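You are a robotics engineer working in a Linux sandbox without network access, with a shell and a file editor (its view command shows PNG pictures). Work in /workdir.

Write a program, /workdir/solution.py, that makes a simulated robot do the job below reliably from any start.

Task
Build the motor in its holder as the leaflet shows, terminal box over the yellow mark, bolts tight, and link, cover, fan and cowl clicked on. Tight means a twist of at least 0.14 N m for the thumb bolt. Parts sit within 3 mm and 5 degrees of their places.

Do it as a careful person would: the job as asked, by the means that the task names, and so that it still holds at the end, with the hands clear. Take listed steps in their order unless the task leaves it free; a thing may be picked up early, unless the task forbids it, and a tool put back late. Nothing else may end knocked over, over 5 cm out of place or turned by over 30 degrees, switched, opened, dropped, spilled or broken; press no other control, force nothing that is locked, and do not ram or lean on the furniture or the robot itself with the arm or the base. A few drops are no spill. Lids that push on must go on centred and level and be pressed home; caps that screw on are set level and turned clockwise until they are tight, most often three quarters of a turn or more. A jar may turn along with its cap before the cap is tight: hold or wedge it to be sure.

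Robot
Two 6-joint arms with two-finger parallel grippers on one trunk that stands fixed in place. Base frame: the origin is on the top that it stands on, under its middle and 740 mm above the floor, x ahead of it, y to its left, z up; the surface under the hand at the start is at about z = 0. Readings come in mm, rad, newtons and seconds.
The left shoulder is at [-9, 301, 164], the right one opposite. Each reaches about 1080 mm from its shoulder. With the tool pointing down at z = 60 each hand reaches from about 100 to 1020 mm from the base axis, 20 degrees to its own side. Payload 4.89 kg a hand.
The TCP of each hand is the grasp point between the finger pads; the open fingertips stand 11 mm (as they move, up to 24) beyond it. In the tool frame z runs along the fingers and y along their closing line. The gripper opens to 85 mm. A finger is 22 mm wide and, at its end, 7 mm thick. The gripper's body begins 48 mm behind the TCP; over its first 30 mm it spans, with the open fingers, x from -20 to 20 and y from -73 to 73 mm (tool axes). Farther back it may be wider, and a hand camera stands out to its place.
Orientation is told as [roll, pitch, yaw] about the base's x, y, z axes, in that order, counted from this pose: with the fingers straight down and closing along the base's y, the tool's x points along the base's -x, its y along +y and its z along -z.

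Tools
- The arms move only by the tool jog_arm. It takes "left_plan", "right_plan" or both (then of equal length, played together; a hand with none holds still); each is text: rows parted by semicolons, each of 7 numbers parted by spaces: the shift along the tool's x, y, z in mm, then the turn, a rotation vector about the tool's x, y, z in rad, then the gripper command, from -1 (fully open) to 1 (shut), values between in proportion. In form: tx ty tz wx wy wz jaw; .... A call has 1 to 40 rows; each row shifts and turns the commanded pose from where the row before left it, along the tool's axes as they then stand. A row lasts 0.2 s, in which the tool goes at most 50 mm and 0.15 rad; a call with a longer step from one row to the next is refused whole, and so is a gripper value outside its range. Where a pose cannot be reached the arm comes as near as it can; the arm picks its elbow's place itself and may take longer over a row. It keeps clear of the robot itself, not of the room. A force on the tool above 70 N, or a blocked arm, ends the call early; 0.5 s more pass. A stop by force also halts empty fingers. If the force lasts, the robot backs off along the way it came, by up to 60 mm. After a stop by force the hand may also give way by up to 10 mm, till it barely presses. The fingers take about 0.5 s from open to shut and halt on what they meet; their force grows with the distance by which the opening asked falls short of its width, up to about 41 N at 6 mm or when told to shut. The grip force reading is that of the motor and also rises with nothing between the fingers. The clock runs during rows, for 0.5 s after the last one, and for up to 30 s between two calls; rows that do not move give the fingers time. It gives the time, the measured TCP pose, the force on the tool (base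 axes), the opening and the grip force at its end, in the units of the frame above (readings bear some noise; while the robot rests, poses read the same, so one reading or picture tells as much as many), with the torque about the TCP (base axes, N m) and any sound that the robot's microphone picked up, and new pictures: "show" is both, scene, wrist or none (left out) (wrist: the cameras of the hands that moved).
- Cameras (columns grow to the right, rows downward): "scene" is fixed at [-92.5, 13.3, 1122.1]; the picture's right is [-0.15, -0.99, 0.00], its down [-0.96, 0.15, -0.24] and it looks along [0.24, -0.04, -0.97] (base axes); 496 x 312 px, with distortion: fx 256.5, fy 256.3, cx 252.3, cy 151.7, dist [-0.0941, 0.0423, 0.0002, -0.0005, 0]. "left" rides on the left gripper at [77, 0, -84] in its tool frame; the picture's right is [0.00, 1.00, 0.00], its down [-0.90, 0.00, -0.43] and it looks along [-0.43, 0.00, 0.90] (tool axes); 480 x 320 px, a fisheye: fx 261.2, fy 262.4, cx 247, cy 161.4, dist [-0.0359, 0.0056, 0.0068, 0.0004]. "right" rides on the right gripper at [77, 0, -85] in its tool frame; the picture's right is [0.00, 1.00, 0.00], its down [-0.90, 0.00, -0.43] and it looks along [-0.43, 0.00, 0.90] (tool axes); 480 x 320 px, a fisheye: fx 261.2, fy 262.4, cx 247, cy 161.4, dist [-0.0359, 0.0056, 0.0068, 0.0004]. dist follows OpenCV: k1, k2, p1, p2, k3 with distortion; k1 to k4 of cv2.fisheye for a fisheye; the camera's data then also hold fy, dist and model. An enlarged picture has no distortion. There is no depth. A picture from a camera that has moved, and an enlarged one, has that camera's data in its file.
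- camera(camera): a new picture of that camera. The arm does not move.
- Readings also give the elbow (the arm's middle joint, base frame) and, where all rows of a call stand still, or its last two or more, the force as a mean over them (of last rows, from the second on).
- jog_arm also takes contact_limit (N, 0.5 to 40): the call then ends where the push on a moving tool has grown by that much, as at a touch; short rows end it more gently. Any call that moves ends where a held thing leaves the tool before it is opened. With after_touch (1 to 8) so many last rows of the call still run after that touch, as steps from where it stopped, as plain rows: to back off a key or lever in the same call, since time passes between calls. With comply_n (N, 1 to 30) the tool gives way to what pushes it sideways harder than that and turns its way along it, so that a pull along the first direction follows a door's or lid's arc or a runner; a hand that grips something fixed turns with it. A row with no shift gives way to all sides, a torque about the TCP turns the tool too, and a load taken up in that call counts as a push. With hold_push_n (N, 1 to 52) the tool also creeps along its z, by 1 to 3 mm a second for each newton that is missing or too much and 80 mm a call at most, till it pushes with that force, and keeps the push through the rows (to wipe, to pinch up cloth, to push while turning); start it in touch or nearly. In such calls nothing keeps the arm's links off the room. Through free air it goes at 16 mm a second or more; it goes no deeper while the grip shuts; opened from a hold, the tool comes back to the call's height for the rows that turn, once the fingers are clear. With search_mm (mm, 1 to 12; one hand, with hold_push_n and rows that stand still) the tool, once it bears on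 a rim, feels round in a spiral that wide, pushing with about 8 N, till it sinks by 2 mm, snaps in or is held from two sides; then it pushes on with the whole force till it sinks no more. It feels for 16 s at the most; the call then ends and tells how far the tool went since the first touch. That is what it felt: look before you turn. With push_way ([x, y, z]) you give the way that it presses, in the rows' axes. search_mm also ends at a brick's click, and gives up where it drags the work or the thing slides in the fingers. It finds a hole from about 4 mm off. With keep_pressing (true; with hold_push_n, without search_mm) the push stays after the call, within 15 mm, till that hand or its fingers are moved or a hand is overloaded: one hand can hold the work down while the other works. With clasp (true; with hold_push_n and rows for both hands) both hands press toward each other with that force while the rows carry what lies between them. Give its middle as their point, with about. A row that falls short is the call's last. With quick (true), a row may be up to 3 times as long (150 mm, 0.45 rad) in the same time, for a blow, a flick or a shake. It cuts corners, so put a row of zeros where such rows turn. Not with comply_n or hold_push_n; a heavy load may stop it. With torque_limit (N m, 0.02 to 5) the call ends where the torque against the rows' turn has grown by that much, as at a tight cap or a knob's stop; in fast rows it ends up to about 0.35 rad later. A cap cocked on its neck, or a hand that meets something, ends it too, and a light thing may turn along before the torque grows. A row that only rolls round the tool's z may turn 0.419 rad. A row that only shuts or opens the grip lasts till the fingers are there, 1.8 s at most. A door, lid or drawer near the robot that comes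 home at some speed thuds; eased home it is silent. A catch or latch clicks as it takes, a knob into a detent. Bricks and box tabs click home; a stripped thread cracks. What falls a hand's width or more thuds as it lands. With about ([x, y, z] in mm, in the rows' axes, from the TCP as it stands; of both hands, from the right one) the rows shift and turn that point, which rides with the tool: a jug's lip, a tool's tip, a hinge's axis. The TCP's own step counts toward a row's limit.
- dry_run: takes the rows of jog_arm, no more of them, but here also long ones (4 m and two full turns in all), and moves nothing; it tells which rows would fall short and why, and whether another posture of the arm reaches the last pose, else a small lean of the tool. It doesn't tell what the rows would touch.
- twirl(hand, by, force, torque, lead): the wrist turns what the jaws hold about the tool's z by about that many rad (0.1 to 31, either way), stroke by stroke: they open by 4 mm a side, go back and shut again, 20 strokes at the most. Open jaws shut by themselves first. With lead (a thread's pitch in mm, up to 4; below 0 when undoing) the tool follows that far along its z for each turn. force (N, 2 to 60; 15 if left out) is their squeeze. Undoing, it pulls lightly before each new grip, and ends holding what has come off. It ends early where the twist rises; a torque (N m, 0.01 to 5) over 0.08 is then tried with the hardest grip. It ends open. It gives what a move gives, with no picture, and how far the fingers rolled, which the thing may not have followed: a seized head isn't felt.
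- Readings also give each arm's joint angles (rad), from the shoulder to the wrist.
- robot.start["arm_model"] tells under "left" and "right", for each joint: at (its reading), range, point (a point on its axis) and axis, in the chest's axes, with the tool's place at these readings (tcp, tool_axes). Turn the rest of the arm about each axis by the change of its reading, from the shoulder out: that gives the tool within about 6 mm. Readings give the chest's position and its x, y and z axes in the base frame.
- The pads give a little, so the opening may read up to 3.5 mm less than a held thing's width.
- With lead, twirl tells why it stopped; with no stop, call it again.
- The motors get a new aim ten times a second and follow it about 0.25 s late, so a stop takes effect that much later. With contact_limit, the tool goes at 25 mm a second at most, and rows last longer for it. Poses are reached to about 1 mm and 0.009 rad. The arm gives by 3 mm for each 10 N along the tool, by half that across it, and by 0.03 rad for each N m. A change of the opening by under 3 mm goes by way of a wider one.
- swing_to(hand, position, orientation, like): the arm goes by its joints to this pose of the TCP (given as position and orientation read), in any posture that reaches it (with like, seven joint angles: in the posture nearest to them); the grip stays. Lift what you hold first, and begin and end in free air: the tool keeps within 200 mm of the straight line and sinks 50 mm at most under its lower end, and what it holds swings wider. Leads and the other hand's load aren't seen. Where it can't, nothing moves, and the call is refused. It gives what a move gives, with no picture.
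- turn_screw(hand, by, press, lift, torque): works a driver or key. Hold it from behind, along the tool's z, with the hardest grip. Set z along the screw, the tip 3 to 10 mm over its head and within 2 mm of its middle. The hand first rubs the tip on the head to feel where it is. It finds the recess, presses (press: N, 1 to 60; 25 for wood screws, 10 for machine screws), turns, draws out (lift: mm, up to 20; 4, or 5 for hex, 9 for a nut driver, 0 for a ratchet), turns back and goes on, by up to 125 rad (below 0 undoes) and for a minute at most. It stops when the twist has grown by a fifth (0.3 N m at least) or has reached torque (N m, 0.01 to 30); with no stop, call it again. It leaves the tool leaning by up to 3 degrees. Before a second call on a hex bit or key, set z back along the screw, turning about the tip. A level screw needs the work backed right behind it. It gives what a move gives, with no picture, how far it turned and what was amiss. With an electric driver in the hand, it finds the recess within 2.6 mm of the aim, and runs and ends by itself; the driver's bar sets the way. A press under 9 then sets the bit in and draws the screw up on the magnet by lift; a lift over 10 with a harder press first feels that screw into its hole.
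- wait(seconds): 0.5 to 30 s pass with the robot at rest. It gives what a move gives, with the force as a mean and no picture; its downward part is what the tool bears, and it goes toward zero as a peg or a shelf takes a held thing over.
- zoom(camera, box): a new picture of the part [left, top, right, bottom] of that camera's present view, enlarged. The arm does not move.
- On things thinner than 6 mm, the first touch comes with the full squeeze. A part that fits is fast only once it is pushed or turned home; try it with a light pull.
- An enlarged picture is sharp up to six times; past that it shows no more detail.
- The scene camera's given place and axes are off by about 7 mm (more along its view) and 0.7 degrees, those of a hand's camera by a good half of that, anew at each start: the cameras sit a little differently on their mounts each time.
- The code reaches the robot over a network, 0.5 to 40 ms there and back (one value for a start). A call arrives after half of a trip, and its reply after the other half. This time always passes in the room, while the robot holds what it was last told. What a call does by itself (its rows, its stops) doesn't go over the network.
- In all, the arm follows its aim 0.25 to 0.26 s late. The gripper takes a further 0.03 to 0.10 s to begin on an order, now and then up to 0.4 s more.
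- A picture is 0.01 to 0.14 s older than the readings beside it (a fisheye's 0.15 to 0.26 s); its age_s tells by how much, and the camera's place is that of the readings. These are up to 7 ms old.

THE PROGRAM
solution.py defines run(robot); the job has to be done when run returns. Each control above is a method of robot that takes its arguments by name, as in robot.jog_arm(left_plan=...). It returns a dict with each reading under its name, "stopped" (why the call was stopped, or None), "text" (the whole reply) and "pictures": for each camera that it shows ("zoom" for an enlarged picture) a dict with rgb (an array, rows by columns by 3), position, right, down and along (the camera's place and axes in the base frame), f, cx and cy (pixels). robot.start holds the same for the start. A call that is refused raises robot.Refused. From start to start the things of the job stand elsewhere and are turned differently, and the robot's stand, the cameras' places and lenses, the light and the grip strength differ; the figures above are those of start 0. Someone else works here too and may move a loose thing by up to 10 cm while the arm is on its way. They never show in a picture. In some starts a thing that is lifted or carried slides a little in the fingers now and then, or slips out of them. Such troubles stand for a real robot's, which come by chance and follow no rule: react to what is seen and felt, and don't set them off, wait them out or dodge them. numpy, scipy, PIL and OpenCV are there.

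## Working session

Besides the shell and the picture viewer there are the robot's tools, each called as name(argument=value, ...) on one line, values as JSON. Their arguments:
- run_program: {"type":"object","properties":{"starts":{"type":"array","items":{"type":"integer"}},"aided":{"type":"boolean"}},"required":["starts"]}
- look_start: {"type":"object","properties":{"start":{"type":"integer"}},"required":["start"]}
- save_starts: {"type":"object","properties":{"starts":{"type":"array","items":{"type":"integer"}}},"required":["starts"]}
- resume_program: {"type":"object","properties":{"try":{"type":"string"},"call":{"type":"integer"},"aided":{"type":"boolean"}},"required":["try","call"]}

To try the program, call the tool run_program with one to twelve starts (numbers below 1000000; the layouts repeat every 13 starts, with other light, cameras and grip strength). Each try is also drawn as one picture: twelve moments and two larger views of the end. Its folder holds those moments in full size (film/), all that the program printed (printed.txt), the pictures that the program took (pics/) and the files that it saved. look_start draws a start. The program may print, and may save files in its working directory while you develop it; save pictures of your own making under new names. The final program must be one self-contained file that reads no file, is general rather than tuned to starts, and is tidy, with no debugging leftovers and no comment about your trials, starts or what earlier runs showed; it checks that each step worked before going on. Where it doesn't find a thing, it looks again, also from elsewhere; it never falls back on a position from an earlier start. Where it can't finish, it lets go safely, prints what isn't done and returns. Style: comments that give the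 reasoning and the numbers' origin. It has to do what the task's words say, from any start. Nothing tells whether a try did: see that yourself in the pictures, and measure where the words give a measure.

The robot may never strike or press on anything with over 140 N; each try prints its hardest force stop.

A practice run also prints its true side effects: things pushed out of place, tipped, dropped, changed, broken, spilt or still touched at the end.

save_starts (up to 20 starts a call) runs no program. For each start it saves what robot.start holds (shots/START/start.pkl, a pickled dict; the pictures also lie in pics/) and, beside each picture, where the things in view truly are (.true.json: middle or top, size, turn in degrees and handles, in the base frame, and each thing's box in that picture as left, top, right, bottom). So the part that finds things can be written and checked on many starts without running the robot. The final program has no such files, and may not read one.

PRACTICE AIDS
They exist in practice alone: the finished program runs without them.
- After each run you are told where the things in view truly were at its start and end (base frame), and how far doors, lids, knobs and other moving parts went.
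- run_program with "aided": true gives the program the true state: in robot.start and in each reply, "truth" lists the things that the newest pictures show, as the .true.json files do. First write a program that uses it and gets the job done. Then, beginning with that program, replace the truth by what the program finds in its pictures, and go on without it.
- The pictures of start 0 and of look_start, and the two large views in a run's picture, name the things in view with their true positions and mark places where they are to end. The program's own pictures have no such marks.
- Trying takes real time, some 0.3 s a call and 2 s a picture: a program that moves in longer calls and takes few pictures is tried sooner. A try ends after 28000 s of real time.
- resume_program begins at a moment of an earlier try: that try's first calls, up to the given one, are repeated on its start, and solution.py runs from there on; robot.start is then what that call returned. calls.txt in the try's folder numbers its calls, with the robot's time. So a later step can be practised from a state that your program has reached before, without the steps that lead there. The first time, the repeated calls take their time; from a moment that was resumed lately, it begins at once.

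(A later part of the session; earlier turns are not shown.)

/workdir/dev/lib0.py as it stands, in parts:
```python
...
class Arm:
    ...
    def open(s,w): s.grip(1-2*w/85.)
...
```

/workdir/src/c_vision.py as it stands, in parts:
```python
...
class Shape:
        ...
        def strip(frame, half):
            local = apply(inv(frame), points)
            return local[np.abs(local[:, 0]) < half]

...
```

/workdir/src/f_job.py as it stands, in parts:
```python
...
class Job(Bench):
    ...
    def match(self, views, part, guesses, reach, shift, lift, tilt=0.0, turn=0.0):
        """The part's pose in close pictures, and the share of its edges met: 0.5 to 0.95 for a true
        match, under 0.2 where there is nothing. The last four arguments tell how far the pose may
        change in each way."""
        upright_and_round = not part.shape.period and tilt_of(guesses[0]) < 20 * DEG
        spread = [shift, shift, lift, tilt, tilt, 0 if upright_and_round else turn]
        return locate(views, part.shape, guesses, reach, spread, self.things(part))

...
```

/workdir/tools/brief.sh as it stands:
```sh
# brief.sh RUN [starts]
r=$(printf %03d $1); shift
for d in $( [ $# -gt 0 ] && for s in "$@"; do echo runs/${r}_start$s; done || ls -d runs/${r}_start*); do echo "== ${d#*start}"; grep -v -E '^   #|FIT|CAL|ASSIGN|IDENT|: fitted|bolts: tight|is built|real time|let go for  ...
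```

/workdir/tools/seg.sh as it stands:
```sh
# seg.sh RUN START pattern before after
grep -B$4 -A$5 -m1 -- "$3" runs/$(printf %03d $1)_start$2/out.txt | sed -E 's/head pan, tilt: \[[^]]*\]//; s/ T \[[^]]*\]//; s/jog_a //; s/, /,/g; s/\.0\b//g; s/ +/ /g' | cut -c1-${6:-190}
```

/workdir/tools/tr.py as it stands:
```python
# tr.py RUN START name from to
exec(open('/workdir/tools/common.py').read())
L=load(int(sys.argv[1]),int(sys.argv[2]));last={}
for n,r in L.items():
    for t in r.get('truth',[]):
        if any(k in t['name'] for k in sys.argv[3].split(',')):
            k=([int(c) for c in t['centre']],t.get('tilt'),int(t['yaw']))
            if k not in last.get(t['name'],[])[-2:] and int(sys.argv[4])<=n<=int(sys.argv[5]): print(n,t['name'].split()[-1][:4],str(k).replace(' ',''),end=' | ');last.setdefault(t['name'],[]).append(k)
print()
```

```bash
cd /workdir && export OMP_NUM_THREADS=1 OPENBLAS_NUM_THREADS=1; bash tools/seg.sh 40 38 "CHOOSE link left 270  lean 43" 0 36 150 | grep -v -E "zoom|dry_run"; n=$(grep -A1 -m1 "CHOOSE link left 270  lean 43" runs/040_start38/out.txt | grep -o '#[0-9]*' | tr -d '#'); python tools/tr.py 40 38 link $((n-3)) $((n+30)); echo; bash tools/seg.sh 40 40 "CHOOSE rotor left 0  lean 45" 0 42 150 | grep -v -E "zoom|dry_run"; n=$(grep -A1 -m1 "CHOOSE rotor left 0  lean 45" runs/040_start40/out.txt | grep -o '#[0-9]*' | tr -d '#'); python tools/tr.py 40 40 rotor,stator 140 $((n+30))
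```

```text
 CHOOSE link left 270 lean 43 drop 0 cost 0 46 cpu 3.4
 #234 489s l [115.8,-175.6,71.5] [-0.019,0.751,-0.625] F [0,0.5,-0.1] w 34 0.1 
 FIT #235 sight_loose LINK share 0.40 mid [ 97.9 -161.3 8.2] tilt 87.8 yaw 54 d [ 0.9 -0.1 0. ] cpu 0.1
 #237 490s l [116.7,-175.6,67.4] [-0.019,0.749,-0.634] F [0.2,0.2,0] w 34 0.1 
 #238 491s l [116.7,-175,66.3] [-0.012,0.742,-0.63] F [0.1,0.1,0.5] w 34 0 
 #239 495s l [116.7,-174.4,26] [-0.012,0.743,-0.63] F [1.5,-0.3,1.1] w 34 0.1 {'contact_limit': 6} 
 #240 496s l [116.9,-174.5,26.3] [-0.012,0.743,-0.63] F [0.14,-0.04,0.92] w 22 43.7 
 #242 497s l [116.8,-174.6,66.4] [-0.012,0.742,-0.63] F [0.1,0.2,-0.4] w 22 43.9 
 #243 505s l [172.9,-31.5,124.6] [0,-0.784,-3.136] F [-0.3,0.1,-1] w 22 43.9 
 FIT #241 sight_slid LINK share 0.31 mid [ 98. -161.1 8.9] tilt 87.6 yaw 54 d [-0. 0. 0.6] cpu 0
 FIT #244 sight_slid LINK share 0.00 mid [156.5 -29.8 98.9] tilt 0.1 yaw -90 d [-0. 1.8 8.2] cpu 0.1
 FIT #241 sight_slid LINK share 0.44 mid [ 97.7 -160.9 8.4] tilt 87.8 yaw 54 d [-0.3 0.2 0.1] cpu 0
 FIT #244 sight_slid LINK share 0.00 mid [157.4 -28.2 94.4] tilt 6.2 yaw -90 d [3.9 3.4 2.6] cpu 0.4
 #245 506s l [173,-34.4,112.1] [0,-0.784,-3.134] F [-0.6,0.6,0.8] w 22 43.9 
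 #246 508s l [173.7,-32.9,113.1] [0,-0.784,-3.134] F [0.2,0.2,-0.2] w 22 43.6 
 #247 509s l [173.8,-32.2,106.7] [0,-0.784,-3.134] F [-0.8,1.2,0.6] w 22 43.7 {'contact_limit': 6} | stopped in row 7 (left hand): the force on the to
 #248 511s l [173.1,-32.4,104.5] [-0.007,-0.785,-3.128] F [-2.2,3,13.9] w 22 43.8 
 #249 512s l [173.2,-32,105.4] [0,-0.782,-3.136] F [-0.4,0.8,0.1] w 22 43.8 
 #250 519s l [171.6,-30.5,103.9] [0.019,-0.752,3.124] F [-0.22,1.28,8.5] w 22 44.1 {'hold_push_n': 20,'search_mm': 4,'push_way': [0.7071067811865478,4
 #251 520s l [171.4,-30.3,127.3] [0.019,-0.751,3.122] F [-1.1,-0.1,-0.3] w 22 43.7 
 #252 522s l [172.1,-33,126.8] [0,-0.784,-3.131] F [-0.5,0.6,-0.9] w 22 44.1 
 FIT #241 sight_slid LINK share 0.31 mid [ 98. -161.1 8.9] tilt 87.6 yaw 54 d [-0. 0. 0.6] cpu 0
 FIT #253 sight_slid LINK share 0.00 mid [155.7 -31.4 95.1] tilt 0.1 yaw -89 d [-0. 1.7 2.2] cpu 0.2
 FIT #241 sight_slid LINK share 0.44 mid [ 97.7 -160.9 8.4] tilt 87.8 yaw 54 d [-0.3 0.2 0.1] cpu 0
 FIT #253 sight_slid LINK share 0.00 mid [158. -29.7 96.3] tilt 12.2 yaw -89 d [5.3 3.5 2.3] cpu 0.6
 #254 524s l [172.6,-30.9,112.1] [0,-0.784,-3.131] F [0.6,-0.4,0.5] w 22 43.6 
 #255 525s l [172.2,-30.9,110.1] [0,-0.784,-3.131] F [0.3,0,-0.2] w 22 44 
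 #256 526s l [173,-31.2,105.1] [0,-0.784,-3.131] F [-0.5,-0.1,-0.4] w 22 43.7 {'contact_limit': 6} | stopped in row 6 (left hand): the force on the to
 #257 528s l [172.8,-31.3,104.2] [0.002,-0.787,-3.134] F [-4.7,3.3,21.8] w 22 43.1 
 #258 529s l [172.8,-31.4,104.4] [0,-0.782,-3.133] F [0,-0.9,1.7] w 22 43.8 
 #259 534s l [171.8,-30.6,104.3] [0.017,-0.761,-3.136] F [0.41,0.38,7.49] w 22 43.9 {'hold_push_n': 20,'search_mm': 4,'push_way': [0.7071067811865476,
 #260 536s l [171.4,-30.7,124.7] [0.017,-0.761,-3.136] F [0.5,0.6,0.1] w 22 44.2 
231 link ([97,-161,8],90,54) | 240 link ([97,-160,8],90,54) | 242 link ([97,-160,48],90,54) | 243 link ([156,-32,100],3,-89) | 245 link ([156,-35,87],3,-89) | 246 link ([157,-33,88],3,-89) | 247 link ([157,-32,82],3,-89) | 248 link ([156,-32,79],3,-89) | 249 link ([156,-32,80],3,-89) | 250 link ([155,-31,78],5,-90) | 251 link ([155,-31,102],5,-90) | 252 link ([155,-34,102],3,-89) | 254 link ([156,-31,87],3,-89) | 255 link ([156,-31,85],3,-89) | 256 link ([156,-31,80],3,-89) | 257 link ([156,-32,79],3,-89) | 259 link ([156,-31,79],5,-88) | 260 link ([155,-32,99],5,-88) | 261 link ([156,-31,100],3,-89) | 263 link ([156,-33,88],3,-89) | 264 link ([156,-33,82],3,-89) | 

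 CHOOSE rotor left 0 lean 45 drop 7.8 cost 46 30 cpu 8.5
 #263 508s l [380.7,13,77] [-0.007,0.786,1.38] F [-0.3,-1,-0.2] w 22 0.1 
 FIT #264 sight_loose ROTOR share 0.70 mid [369.9 -25. 15.9] tilt 89.9 yaw 80 d [0.4 0.4 0. ] cpu 0.1
 #266 509s l [380.7,12.6,71.8] [-0.007,0.786,1.38] F [-0.5,0.1,-0.3] w 22 0.1 
 #267 510s l [378.4,13.7,71.9] [0.005,0.787,1.391] F [0.1,0.2,0.1] w 22 0 
 #268 512s l [377.6,12.6,71.7] [-0.002,0.78,1.386] F [-0.1,0.2,-0.3] w 22 0 
 #269 515s l [377.2,12.2,35.1] [-0.002,0.78,1.386] F [1.7,0.5,-0.1] w 22 0 {'contact_limit': 6} stopped in row 13 (left hand): the force on the tool c
 #270 516s l [377.2,12.2,35.2] [-0.002,0.78,1.386] F [-0.42,0.14,0.25] w 10.1 28 
 #272 517s l [377.1,12.2,74.4] [-0.002,0.779,1.386] F [-0.7,-0.2,-1.9] w 10.1 28.4 
 #273 522s l [188.7,1.4,173.8] [-0.003,-0.792,1.052] F [-1.9,-1,6.4] w 10.1 27.8 
 FIT #271 sight_slid ROTOR share 0.70 mid [370. -25. 16.5] tilt 89.6 yaw 87 d [-0.3 0. 0.5] cpu 0.1
 FIT #274 sight_slid ROTOR share 0.40 mid [197. 18.2 134.2] tilt 0.4 yaw 60 d [-0.8 0.4 8.3] cpu 0.3
 FIT #271 sight_slid ROTOR share 0.71 mid [370.1 -25.1 16.4] tilt 89.7 yaw 90 d [-0.2 -0. 0.4] cpu 0.1
 FIT #274 sight_slid ROTOR share 0.71 mid [200.5 22.5 136.6] tilt 12.3 yaw 60 d [0. 0. 8.7] cpu 0.9
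 #275 525s l [189.1,2.4,166.7] [-0.012,-0.586,1.056] F [-3.1,-3,14.9] w 9.5 28.6 
 #276 526s l [190.5,3.7,167.3] [-0.009,-0.574,1.054] F [-5.3,-5.4,23] w 9.5 28.2 
 #277 527s l [190.9,6.9,155.9] [-0.005,-0.571,1.051] F [-1.2,-3.7,5.5] w 9.5 27.3 
 #278 528s l [190.5,7.1,158] [-0.003,-0.576,1.047] F [0.6,-2.6,1.1] w 9.5 28 
 #279 529s l [190.6,6.6,160.5] [0.007,-0.571,1.05] F [-0.2,-0.2,-2] w 9.5 28.1 
 #280 531s l [190.8,5.7,157.2] [-0.005,-0.571,1.051] F [0.1,-1.7,-0.2] w 9.5 27.6 {'contact_limit': 6} stopped in row 5 (left hand): the force on the 
 #281 532s l [190.8,5.6,155.5] [-0.01,-0.583,1.056] F [0.9,-3.2,3.4] w 9.5 27.8 
 #282 533s l [191.1,5.6,155.5] [-0.007,-0.579,1.056] F [1.1,-2.7,2.7] w 9.5 27.3 
 #283 537s l [189.4,-7.5,139.8] [0.037,-0.613,1.039] F [-0.6,-4.97,5.6] w 9.5 27.4 {'hold_push_n': 10,'search_mm': 4,'push_way': [0.5442282479426954,0
 #284 539s l [189.2,-6.5,175.6] [0.037,-0.613,1.039] F [0.1,0,-2.1] w 9.5 27.7 
 #285 541s l [189.8,6.9,175.6] [-0.005,-0.574,1.054] F [0.2,1.9,-2.1] w 9.5 27.8 
 FIT #271 sight_slid ROTOR share 0.70 mid [370. -25. 16.5] tilt 89.6 yaw 87 d [-0.3 0. 0.5] cpu 0.1
 FIT #286 sight_slid ROTOR share 0.24 mid [195.2 15.5 128.9] tilt 12.1 yaw 60 d [ 0.5 -0.3 4.4] cpu 0.3
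 FIT #271 sight_slid ROTOR share 0.70 mid [370.1 -25.1 16.4] tilt 89.7 yaw 90 d [-0.2 -0. 0.4] cpu 0.1
 FIT #286 sight_slid ROTOR share 0.23 mid [197.1 19.3 128.5] tilt 3.2 yaw 60 d [-0.4 -1.4 3.1] cpu 0.9
 #287 543s l [189.2,4.7,157.7] [0,-0.787,1.049] F [0,-0.7,-2.1] w 9.5 27.4 
 #288 544s l [189.5,2.9,157.6] [0,-0.787,1.051] F [-0.6,0.2,-1.3] w 9.5 27.6 
 #289 550s l [188.8,1.7,125.1] [0,-0.786,1.051] F [0.1,-0.6,-1.5] w 9.5 28 {'contact_limit': 6} stopped in row 24 (left hand): the force on the tool c
 #290 551s l [188.6,1.7,123.7] [0.002,-0.791,1.049] F [-0.4,0.7,2.6] w 9.5 28.3 
 #291 552s l [189.4,1.9,123.7] [0,-0.787,1.051] F [-0.6,-0.4,0.1] w 9.5 27.5 
 #292 560s l [189,3,118.5] [0.019,-0.817,1.037] F [-0.57,0.01,5.59] w 9.5 27.9 {'hold_push_n': 10,'search_mm': 4,'push_way': [0.7071067811865476,-0,0.
 #293 562s l [188.7,3.5,170.9] [0.019,-0.819,1.035] F [0.4,-0.4,-1.8] w 9.5 27.4 
 #294 564s l [187.9,1.6,172] [-0.002,-0.789,1.049] F [-0.7,-1.1,-1.6] w 9.5 28.1 
140 stat ([185,20,92],0,-91) | 140 roto ([288,-152,58],0,-108) | 142 stat ([185,19,78],0,-91) | 143 stat ([186,19,73],0,-91) | 144 stat ([185,20,71],0,-91) | 146 stat ([186,20,68],1,-91) | 147 stat ([186,20,68],0,-90) | 165 stat ([186,19,68],0,-90) | 188 stat ([185,19,68],0,-89) | 189 stat ([186,20,68],0,-90) | 190 stat ([186,19,68],0,-90) | 202 roto ([289,-152,58],0,-108) | 204 roto ([288,-153,98],0,-107) | 205 roto ([281,-11,17],81,-2) | 206 roto ([373,-26,16],90,-11) | 207 roto ([370,-25,16],90,-11) | 272 roto ([370,-25,53],86,-11) | 273 roto ([201,24,137],14,-25) | 275 roto ([200,21,136],16,-16) | 276 roto ([201,22,136],15,-16) | 277 stat ([197,32,79],23,-76) | 277 roto ([203,28,129],34,-18) | 278 stat ([199,26,72],10,-72) | 278 roto ([203,28,131],34,-18) | 279 stat ([198,25,72],8,-72) | 279 roto ([203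,28,133],34,-17) | 280 stat ([200,26,72],12,-72) | 280 roto ([204,27,131],36,-18) | 281 stat ([200,26,73],14,-73) | 281 roto ([204,28,129],37,-19) | 283 stat ([201,27,74],18,-73) | 283 roto ([203,18,117],54,-21) | 284 stat ([201,26,73],16,-72) | 284 roto ([202,19,153],53,-21) | 285 roto ([204,31,152],51,-21) | 287 roto ([205,33,140],63,-23) | 288 roto ([205,31,140],63,-23) | 289 stat ([200,25,72],12,-72) | 289 roto ([205,30,108],64,-24) | 290 roto ([205,30,107],64,-24) | 291 roto ([206,30,107],64,-24) | 292 stat ([196,24,71],4,-74) | 292 roto ([205,32,103],71,-25) | 293 stat ([197,24,71],7,-74) | 293 roto ([205,32,156],71,-25) | 
```

```bash
cd /workdir && export OMP_NUM_THREADS=1 OPENBLAS_NUM_THREADS=1; for s in 26 30; do bash tools/seg.sh 40 $s "the other hand missed" 11 0 110 | grep -v -E "zoom|dry_run"; n=$(grep -B1 -m1 "the other hand missed" runs/040_start$s/out.txt | grep -o '#[0-9]*' | tr -d '#'); python tools/tr.py 40 $s bolt $((n-13)) $((n+2)); done; bash tools/brief.sh 40 35 39 41 42 43 44 | grep -v "INSPECT.*-> (" | cut -c1-120 | sed -E 's/ drop [0-9.]+//; s/row [0-9]+ of [0-9]+//; s/\.[0-9]+//g; s/\. / /g'
```

```text
 #330 520s l [183.7,3.8,578.6] [0.002,0.004,-0.597] F [0.2,0.4,-0.6] w 20.5 0 
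 #331 521s l [183.4,3.1,570.7] [0.002,0.004,-0.597] F [0,0.3,0.1] w 20.5 0.1 
 #332 522s l [183.4,3.2,570.8] [0,0.004,-0.597] F [0.9,-0.3,0.4] w 20.5 0 
 #333 524s l [183.7,3.6,572] [0.007,-0.001,-0.59] F [-0.1,-0.1,-0.3] w 20.5 0.1 
 #334 525s l [184.5,2.4,571.3] [0.007,-0.001,-0.59] F [0.3,-0.6,0.6] w 20.5 0.2 
 #335 527s l [184.9,2.9,546.4] [0.007,-0.001,-0.59] F [-0.6,-0.8,0.5] w 20.5 0.1 {'contact_limit': 6} 
 #336 528s l [184.9,2.9,546.4] [0.007,-0.001,-0.59] F [0.05,0.08,0.3] w 0.1 22.2 
 #337 529s l [184.9,2.9,546.4] [0.007,-0.001,-0.59] F [-0.08,0.05,-0.1] w 20 0 
 #338 531s l [118.7,142.4,578.9] [0.002,0.002,-0.869] F [-0.5,0,-0.4] w 20 0.2 
 #339 538s r [184.7,2,478.8] [0.002,0,0.975] F [0,0.1,-0.3] w 19.3 30.5 
 #340 541s l [-106.7,244.9,618.2] [0.007,0.002,-1.743] F [0.5,0.9,-0.3] w 85 0.1 
first bolt: the other hand missed it
327 bolt ([344,-175,42],0,-91) | 327 bolt ([183,3,430],0,-155) | 329 bolt ([168,-22,500],101,110) | 330 bolt ([344,-175,42],0,-91) | 339 bolt ([201,27,458],79,-178) | 
 #428 723s l [185.1,-3.3,480.2] [-3.141,0,2.163] F [0.2,0.2,-0.2] w 19 23.4 the left upper arm leant on someth
 #429 725s r [187.5,-2.9,581.2] [0.002,0.004,0.592] F [0.3,0,-0.7] w 20 0 
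 #430 726s r [187.6,-3.2,573.8] [0.002,0.002,0.592] F [-0.2,-0.6,-0.1] w 20 0 
 #431 727s r [185.2,-4,573.9] [0.002,0.002,0.592] F [0.2,0.1,-0.3] w 20 0 
 #432 728s r [185.2,-4,571.9] [0.002,0.002,0.592] F [1.1,-0.4,1] w 20 0 
 #433 731s r [186,-4.1,546.5] [0.002,0.004,0.592] F [0.2,0.4,0.1] w 20 0 {'contact_limit': 6} 
 #434 732s r [186,-4.1,546.5] [0.002,0.004,0.592] F [-0.15,-0.09,-0.07] w 0 18.1 
 #435 733s r [186,-4.1,546.5] [0.002,0.004,0.592] F [0.27,0.16,-0.08] w 19.8 0.1 
 #436 735s r [117.1,-143.7,579.6] [0,0,0.875] F [-0.1,0.2,0.5] w 19.8 0 
 #437 742s l [185.3,-3.9,480.4] [0.002,0.004,-0.979] F [-0.2,-0.1,-0.2] w 19 23.8 
 #438 745s r [-107.9,-247.8,618.7] [0.002,-0.002,1.743] F [-0.5,0.3,0.2] w 85.2 0 
second bolt: the other hand missed it
425 bolt ([197,10,86],0,-93) | 425 bolt ([375,-186,83],0,-64) | 426 bolt ([184,-2,430],0,-30) | 427 bolt ([197,10,86],0,-93) | 427 bolt ([185,-2,430],0,-30) | 428 bolt ([169,21,502],102,71) | 429 bolt ([197,10,86],0,-93) | 429 bolt ([169,21,502],101,71) | 437 bolt ([202,-28,459],78,-4) | 438 bolt ([197,10,86],0,-93) | 438 bolt ([202,-28,458],78,-4) | 
== 35
 TESTPROP [192 -62 48] 31
 CHOOSE rotor right 120 lean 9 cost 40 32
rotor: it does not sit right
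 TESTDROP rear shield  [ 84 -77 149]
 INSPECT rear shield lead [107 -62 13.] -> False true [([-53,-96,13],0)]
 TESTDROP fan  [196 -87 166]
 CHOOSE fan right 210 OVER lean 0 cost 0 0
== 39
 CHOOSE link right 180 STAND lean 0 cost 52 0
 CHOOSE link right 90 lean 24 cost 115 37
 TESTDROP cover  [135 157 112]
 TESTDROP rotor  [ 278 -142 200 ]
 CHOOSE rotor right 160 LAY w36 lean 0 cost 0 0
 CHOOSE rotor right 180 lean 45 cost 5 30
rotor: it is not in the fingers (0 mm)
 CHOOSE rotor right 330 lean 45 cost 3 30
 TESTDROP second bearing  [229 44 147]
 TESTDROP first bolt  [ 263 -125 220 ]
 CHOOSE first bolt right 0 lean 39 cost 0 0
== 41
 TESTDROP drive shield  [142 101 100 ]
 CHOOSE link right 180 STAND lean 12 cost 52 0
link: it is not in the fingers (0 mm)
 CHOOSE link right 120 LAY w16 lean 0 cost 13 0
 CHOOSE link right 0 STAND lean 45 cost 0 0
link: stopped in row 12 (right hand): the held thing left the tool
 CHOOSE link left 90 lean 1 cost 0 29
 TESTDROP cover  [153 52 124]
 TESTDROP sleeve  [240 43 151]
 TESTDROP first bolt  [196 9 220 ]
 CHOOSE first bolt right 120 LAY w6 lean 0 cost 0 0
 CHOOSE first bolt right 180 lean 39 cost 0 0
== 42
 TESTDROP stator  [225 139 120 ]
 TESTDROP rotor  [ 323 -218 200 ]
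 INSPECT rotor lead [ 324 -218 58.] -> False true [([258,-206,23],111)]
rotor: it was not found
 CHOOSE rotor left -10 LAY w31 lean 0 cost 0 0
 CHOOSE rotor left 20 LAY w36 lean 0 cost 0 0
 CHOOSE rotor right 0 lean 45 cost 18 30
 TESTDROP sleeve  [259 95 136]
 TESTDROP rear shield  [ 42 -214 120 ]
== 43
stator: it is not where it was seen
 TESTDROP link  [160 -29 140 ]
 CHOOSE link right -170 LAY w16 lean 0 cost 0 0
 CHOOSE link right 0 STAND lean 45 cost 0 0
 TESTDROP second bearing  [212 132 125]
 TESTDROP second bolt  [ 264 -112 185]
 INSPECT second bolt lead [242 -98 38.] -> False true [([197,10,86],0),([305,-219,7],84)]
 CHOOSE second bolt left 0 lean 39 cost 10 0
 TESTDROP fan  [199 -58 173]
 INSPECT fan lead [197 -29 115.] -> False true [([251,-199,9],0)]
== 44
 CHOOSE cover right 90 lean 24 cost 3 26
 TESTDROP rotor  [ 237 -154 200 ]
 CHOOSE rotor right 0 lean 45 cost 28 30
 TESTDROP sleeve  [234 49 150]
 TESTDROP first bolt  [ 240 -146 240 ]
 CHOOSE first bolt left 60 lean 2 cost 0 9
 TESTDROP cowl  [ 178 -347 120 ]
```

```bash
cd /workdir && wc -l tmp/ids_v8.txt; python - <<'E'
import re,collections
T=collections.defaultdict(list);F=collections.defaultdict(list)
for l in open('/workdir/tmp/ids_v8.txt'):
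    m=re.match(r'(\S+) (.{14}) (TRUE |false) share (\S+) paint \S+ tilt +(\d+)/(\S+) bottom (\S+) err (\S+), true (\S+) away',l)
    if not m: continue
    k=m[2].strip();k=k if 'shield' in k else k.split()[-1]
    (T if m[3]=='TRUE ' else F)[k].append(round(float(m[4])*100))
    if m[3]=='TRUE ' and (abs(int(m[5])-int(m[6]))>8 and k not in('bearing','sleeve') or float(m[4])<.55 and k!='rotor' or float(m[8])>2.5) or m[3]=='false' and m[9]!='None' and int(m[9])<45: print(l[:105])
for k in T: print(k,'true',sorted(T[k])[:6],len(T[k]),'false',sorted(F[k])[::-1][:6])
E
```

```text
198 tmp/ids_v8.txt
31:39:0 cover          TRUE  share 0.79 paint 0.95 tilt   1/0 bottom 6 err 2.6, true 46 away vis [0.9 0.9
31:43:25 second bolt    TRUE  share 0.80 paint 1.00 tilt  95/92 bottom 0 err 2.6, true 39 away vis [1.  1
31:44:4 rear shield    TRUE  share 0.42 paint 1.00 tilt 178/180 bottom 0 err 1.0, true 120 away vis [0.5 
32:57:3 rear shield    TRUE  share 0.88 paint 1.00 tilt   0/0 bottom 82 err 2.6, true 1 away vis [1. 1. 1
rotor true [43, 43, 44, 50, 53, 54] 16 false [46, 41, 38, 37, 36, 29]
bolt true [62, 69, 69, 70, 70, 71] 27 false [50, 38, 37, 33, 30, 27]
cowl true [63, 77, 79, 79, 81, 82] 10 false []
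cover true [61, 62, 63, 66, 68, 72] 17 false [55, 42, 41, 40, 34]
rear shield true [42, 72, 74, 74, 74, 75] 19 false []
bearing true [69, 71, 72, 73, 73, 73] 26 false []
fan true [79, 92, 93, 95, 95, 96] 13 false []
link true [61, 65, 68, 70, 72, 73] 9 false []
stator true [85, 92, 92, 93, 94, 95] 8 false []
sleeve true [61, 64, 64, 65, 66, 69] 15 false [61, 53, 52, 49, 48, 42]
drive shield true [77, 78, 79, 79, 81, 83] 10 false []
```

```bash
cd /workdir && wc -l src/*.py && cat src/a_head.py src/b_motion.py
```

```text
   94 src/a_head.py
  229 src/b_motion.py
  406 src/c_vision.py
  204 src/d_parts.py
  264 src/e_bench.py
  639 src/f_job.py
 1836 total
"""Build the electric motor in its holder, step by step as the leaflet shows.

The hand cameras find the kit by fitting the edges of each part's known shape to enlarged
pictures. For each part a grip is chosen that suits both where it lies and its seat; it is carried
over, lowered until it touches, pressed home, and then checked by its height, by sight and, if it
has a catch, by its click. A part that has been moved or has slipped is searched for, righted if
need be, and fitted again. The thumb bolts are tightened in turn to a measured torque.
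"""

import collections
import functools
import itertools

import cv2
import numpy as np
from scipy.optimize import least_squares
from scipy.spatial.distance import cdist
from scipy.spatial.transform import Rotation

# ---------------------------------------------------------------------------
# Poses: 4 x 4 matrices in the base frame, mm and rad
# ---------------------------------------------------------------------------

DOWN = np.diag([-1.0, 1.0, -1.0, 1.0])      # the tool's axes at orientation [0, 0, 0]
DEG = np.pi / 180


def pose(x=0.0, y=0.0, z=0.0, yaw=0.0, pitch=0.0, roll=0.0):
    T = np.eye(4)
    T[:3, :3] = Rotation.from_euler('xyz', [roll, pitch, yaw]).as_matrix()
    T[:3, 3] = x, y, z
    return T


def nudge(v):
    """The pose that shifts by v[:3] and turns by the rotation vector v[3:]."""
    T = np.eye(4)
    T[:3, :3] = Rotation.from_rotvec(v[3:]).as_matrix()
    T[:3, 3] = v[:3]
    return T


def inv(T):
    return np.linalg.inv(T)


def apply(T, points):
    return np.asarray(points, float) @ T[:3, :3].T + T[:3, 3]


def as_vector(T):
    return np.r_[T[:3, 3], Rotation.from_matrix(T[:3, :3]).as_rotvec()]


def wrap(angle, period=2 * np.pi):
    return (angle + period / 2) % period - period / 2


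def yaw_of(T):
    return np.arctan2(T[1, 0], T[0, 0])


def tilt_of(T):
    return np.arccos(np.clip(T[2, 2], -1, 1))


def raised(T, dz):
    return pose(z=dz) @ T


def at_height(T, z):
    return raised(T, z - T[2, 3])


def fingerprint(T):
    return (np.round(T, 2) + 0.0).tobytes()      # adding 0.0 turns -0.0 into 0.0


def norm(v):
    return np.linalg.norm(v, axis=-1)


def unit(v):
    return v / (norm(v)[..., None] + 1e-12)


class Trouble(Exception):
    """A step did not work out; the caller may try it again."""


class Jam(Trouble):
    """A part would not go into its seat."""


# ---------------------------------------------------------------------------
# The arms: kinematics, clearance and moves
# ---------------------------------------------------------------------------

# Link lengths, read from robot.start["arm_model"].
SHOULDER_Z, UPPER_ARM, FOREARM, WRIST, HAND = 164.0, 425.0, 392.0, 100.0, 242.0
SHOULDER_SIDE, HAND_SIDE = 138.0, 134.0      # offsets from the plane of the forearm
STIFFNESS = 2.7                              # N for each mm that the tool is told to go too far

# The robot is modelled by balls (x, y, z, radius), sized so that they touch within about 10 mm
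# of where dry_run refuses. These are the camera mast between the arms: foot, bracket and pole.
MAST = np.array([[0, 0, 5, 51], [0, 0, 28, 51], [-3, 0, 77, 38], [-35, 0, 77, 38], [-67, 0, 77, 38]]
                + [[-5 - 0.235 * h, 0, 130 + h, 16] for h in range(0, 600, 20)], float)


def tip_reach(opening):
    """How far the fingertips stand beyond the TCP: they swing on 57 mm links."""
    return np.sqrt(57.0 ** 2 - (opening / 2 - 5.4) ** 2) - 32.6


def hand_balls(opening):
    """The hand and its camera in the tool frame."""
    half, tip = opening / 2, tip_reach(opening)
    balls = [[0, 0, -80, 40], [0, 0, -115, 45], [0, 0, -150, 45], [0, 0, -185, 45],
             [0, 0, -220, 45], [0, 0, -255, 45], [80, 0, -98, 22], [52, 0, -112, 22]]
    for s in (-1, 1):
        balls += [[x, s * (half + 3.5), tip - z, 4] for x in (-7, 0, 7) for z in (3.5, 10, 17)]
        balls += [[0, s * (half + 8), tip - 30, 11], [0, s * (half + 14), tip - 52, 17],
                  [0, s * (42 + half / 4), -61, 21]]
    return np.array(balls, float)


def gap(balls, others):
    """The least distance between two sets of balls."""
    return (cdist(balls[:, :3], others[:, :3]) - balls[:, 3:] - others[:, 3]).min()


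def moved_balls(T, balls):
    return np.column_stack([apply(T, balls[:, :3]), balls[:, 3]])


def ball_chain(a, b, radius, count):
    return np.append(a, radius) + np.outer(np.arange(count) / (count - 1), np.append(b - a, 0))


class Arm:
    """One arm. It keeps track of the commanded pose (aim), from which jog_arm's rows count."""

    def __init__(self, robot, side, readings):
        self.robot, self.side, self.readings = robot, side, readings
        self.sign = 1 if side == 'left' else -1
        self.base = np.array([60.0, 420.0 * self.sign, SHOULDER_Z])
        self.aim = self.measured()
        self.opening = 85.0         # as commanded
        self.mount = MOUNT          # the camera's pose in the tool frame, until it is calibrated
        self.heard = ''

    # Readings

    def read(self, name):
        return np.array(self.readings[self.side + '_' + name], float)

    def measured(self):
        roll, pitch, yaw = self.read('orientation')
        return pose(*self.read('position'), yaw, pitch, roll) @ DOWN

    def width(self):
        return float(self.read('grip_width'))

    def call(self, tool, **arguments):
        reply = getattr(self.robot, tool)(**arguments)
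        self.readings.update(reply)
        self.heard += str(reply.get('heard') or '')
        return reply

    # Geometry

    def posture(self, T):
        """For a tool pose, elbow up: the arm's heading, its last joint's angle (twist), the
        wrist's distance from the shoulder (span) and the links' balls. None if out of reach."""
        along = T[:3, 2]
        knuckle = T[:3, 3] - HAND * along
        dx, dy = (knuckle - self.base)[:2]
        reach = np.hypot(dx, dy)
        if reach < HAND_SIDE + 10:
            return None
        heading = np.arctan2(dy, dx) + self.sign * np.arcsin(HAND_SIDE / reach)
        out = np.array([np.cos(heading), np.sin(heading), 0])
        side = self.sign * np.array([out[1], -out[0], 0])
        link = unit(self.sign * np.cross(side, along))
        wrist = knuckle - WRIST * link - HAND_SIDE * side
        r, z = (wrist - self.base) @ out, wrist[2] - SHOULDER_Z
        span = np.hypot(r, z)
        if not 100 < span < UPPER_ARM + FOREARM - 10:
            return None
        lift = np.arctan2(z, r) + np.arccos(
            (UPPER_ARM ** 2 + span ** 2 - FOREARM ** 2) / (2 * UPPER_ARM * span))
        elbow = self.base + UPPER_ARM * (np.cos(lift) * out + [0, 0, np.sin(lift)])
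        offset = SHOULDER_SIDE * side
        upper = np.vstack([[*self.base[:2], 16, 105], ball_chain(self.base * [1, 1, 0], self.base, 76, 5),
                           ball_chain(self.base, self.base + 1.1 * offset, 80, 5),
                           ball_chain(self.base + offset, elbow + offset, 45, 12)])
        lower = np.vstack([ball_chain(elbow + offset, elbow, 50, 4), ball_chain(elbow, wrist, 43, 12),
                           ball_chain(wrist, knuckle - WRIST * link, 36, 6),
                           ball_chain(knuckle - (WRIST + 28) * link, knuckle, 39, 6)])
        twist = np.arctan2(np.cross(link, T[:3, 0]) @ along, -link @ T[:3, 0])
        return dict(heading=heading, twist=twist, span=span, upper=upper, lower=lower)

    def balls(self, T):
        p = self.posture(T)
        return np.vstack([p['upper'], p['lower'], moved_balls(T, hand_balls(85))])

    def outer_balls(self, T, hand):
        """The hand and the links from the elbow on."""
        p = self.posture(T)
        return np.vstack([moved_balls(T, hand)] + ([p['lower']] if p else []))

    def clearance(self, T, hand, around):
        """The room (mm) that arm and hand have at a tool pose, from the arm itself and from the
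        balls around. Its limits count too: dry_run stops the span at 153 mm, and the last joint
        ends at 175 degrees."""
        p = self.posture(T)
        if p is None or abs(p['heading']) > 165 * DEG:
            return -100.0
        hand = moved_balls(T, hand)
        return min(p['span'] - 153, 2 * (168 - abs(p['twist']) / DEG),
                   gap(hand, p['upper']), gap(np.vstack([hand, p['lower']]), around))

    def coordinates(self, T):
        """x, y, z, yaw, pitch, roll, with the yaw counted as the last joint has to go."""
        roll, pitch, yaw = Rotation.from_matrix((T @ DOWN)[:3, :3]).as_euler('xyz')
        p = self.posture(T)
        middle = p['heading'] + p['twist'] if p else 0.0
        return np.r_[T[:3, 3], middle + wrap(yaw - middle), pitch, roll]

    def path(self, targets, step=45.0, turn=0.14, start=None):
        """The poses of the rows that lead from the aim through the targets in straight lines."""
        poses, a = [], self.coordinates(self.aim if start is None else start)
        for b in map(self.coordinates, targets):
            n = int(np.ceil(max(norm((b - a)[:3]) / step, np.abs(b - a)[3:].sum() / turn) - 1e-6))
            poses += [pose(*(a + (b - a) * i / n)) @ DOWN for i in range(1, n + 1)]
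            a = b
        return poses or [targets[-1]]

    def polar(self, heading, reach, z):
        """Tool down, last joint in its middle; the heading counts outward from straight ahead."""
        return pose(*self.base[:2], z, self.sign * heading) @ pose(reach, -self.sign * HAND_SIDE) @ DOWN

    def parking_way(self):
        """Up, then round the base toward the mast: that turns the shoulder, which stands out
        sideways, to the back and leaves the table about this arm's foot to the other arm."""
        return [self.polar(-heading * DEG, 300 - heading, 620) for heading in (50, 67, 84, 100)]

    # Moves

    def plan(self, poses):
        jaw = np.clip(1 - self.opening / 42.5, -1, 1)
        rows = [np.r_[as_vector(inv(a) @ b), jaw] for a, b in zip([self.aim] + poses, poses)]
        return {self.side + '_plan': ';'.join(' '.join('%.5f' % v for v in row) for row in rows)}

    def can_go(self, targets):
        try:
            reply = self.robot.dry_run(**self.plan(self.path(targets, 400, 0.7)))
        except self.robot.Refused:
            return False
        return 'fall short' not in reply['text']

    def follow(self, poses, **options):
        """Jog through the poses. Gives why it stopped, or None; after a stop or a push the
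        commanded pose is where the tool got to."""
        for i in range(0, len(poses), 40):
            rows = poses[i:i + 40]
            reply = self.call('jog_arm', **self.plan(rows), **options)
            stop = reply['stopped'] or ('out of reach' if 'out of reach' in reply['text'] else None)
            self.aim = self.measured() if stop or 'hold_push_n' in options else rows[-1]
            if stop:
                return stop
        return None

    def move(self, *targets, step=45.0):
        """Go through free air. The arm misses by more after a long last row, so that is split up.
        Where the robot itself is in the way, the hand goes back as it came, lest it be trapped."""
        poses = [self.aim] + self.path(targets, step)
        stop = self.follow(poses[1:-1] + self.path(poses[-1:], 15, start=poses[-2]) + poses[-1:])
        misses = [norm(as_vector(inv(T) @ self.measured()) * [1, 1, 1, 80, 80, 80]) for T in poses]
        if misses[-1] > (4 if stop else 15):
            self.aim = self.measured()
            if stop == 'out of reach':
                self.follow(self.path(poses[np.argmin(misses)::-1], step))
            raise Trouble(stop or 'the %s arm did not get there' % self.side)

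    def settle(self, T):
        """Go to T exactly. Part of the error stays from move to move and part is drawn anew at
        each approach (0.6 mm), so only 70 % of it is corrected at a time."""
        self.move(T, step=15)
        for _ in range(4):
            error = as_vector(inv(T) @ self.measured())
            if norm(error[:2]) < 0.7 and abs(error[2]) < 1.2 and norm(error[3:]) < 0.01:
                break
            self.aim = T @ nudge(0.7 * error)
            self.move(raised(T, 2), T)

    def lower(self, z, step=1.6):
        """Sink to the height z, by default at 8 mm/s, where a touch on steel stays gentle.
        True if it touched; the commanded pose then stays on its line."""
        T = at_height(self.aim, z)
        touched = self.follow(self.path([T], step), contact_limit=6) is not None
        if touched:
            self.aim = at_height(T, self.measured()[2, 3])
        return touched

    def press(self, force):
        """Push down with about this force and ease off again."""
        self.follow(self.path([raised(self.aim, -force / STIFFNESS)], 1.3))
        self.follow([at_height(self.aim, self.measured()[2, 3])])

    def feel_in(self, force):
        """Let the held part, which bears on a rim, feel for its hole."""
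        self.follow([self.aim] * 3, hold_push_n=force, search_mm=4, push_way=(-self.aim[2, :3]).tolist())

    def set_opening(self, opening):
        self.opening = opening
        self.follow([self.aim])

    def holds(self, width):
        """The pads give, so the opening reads up to 3.5 mm less than what they hold."""
        return self.opening < width and width - 3.5 < self.width() < width + 1.5
```

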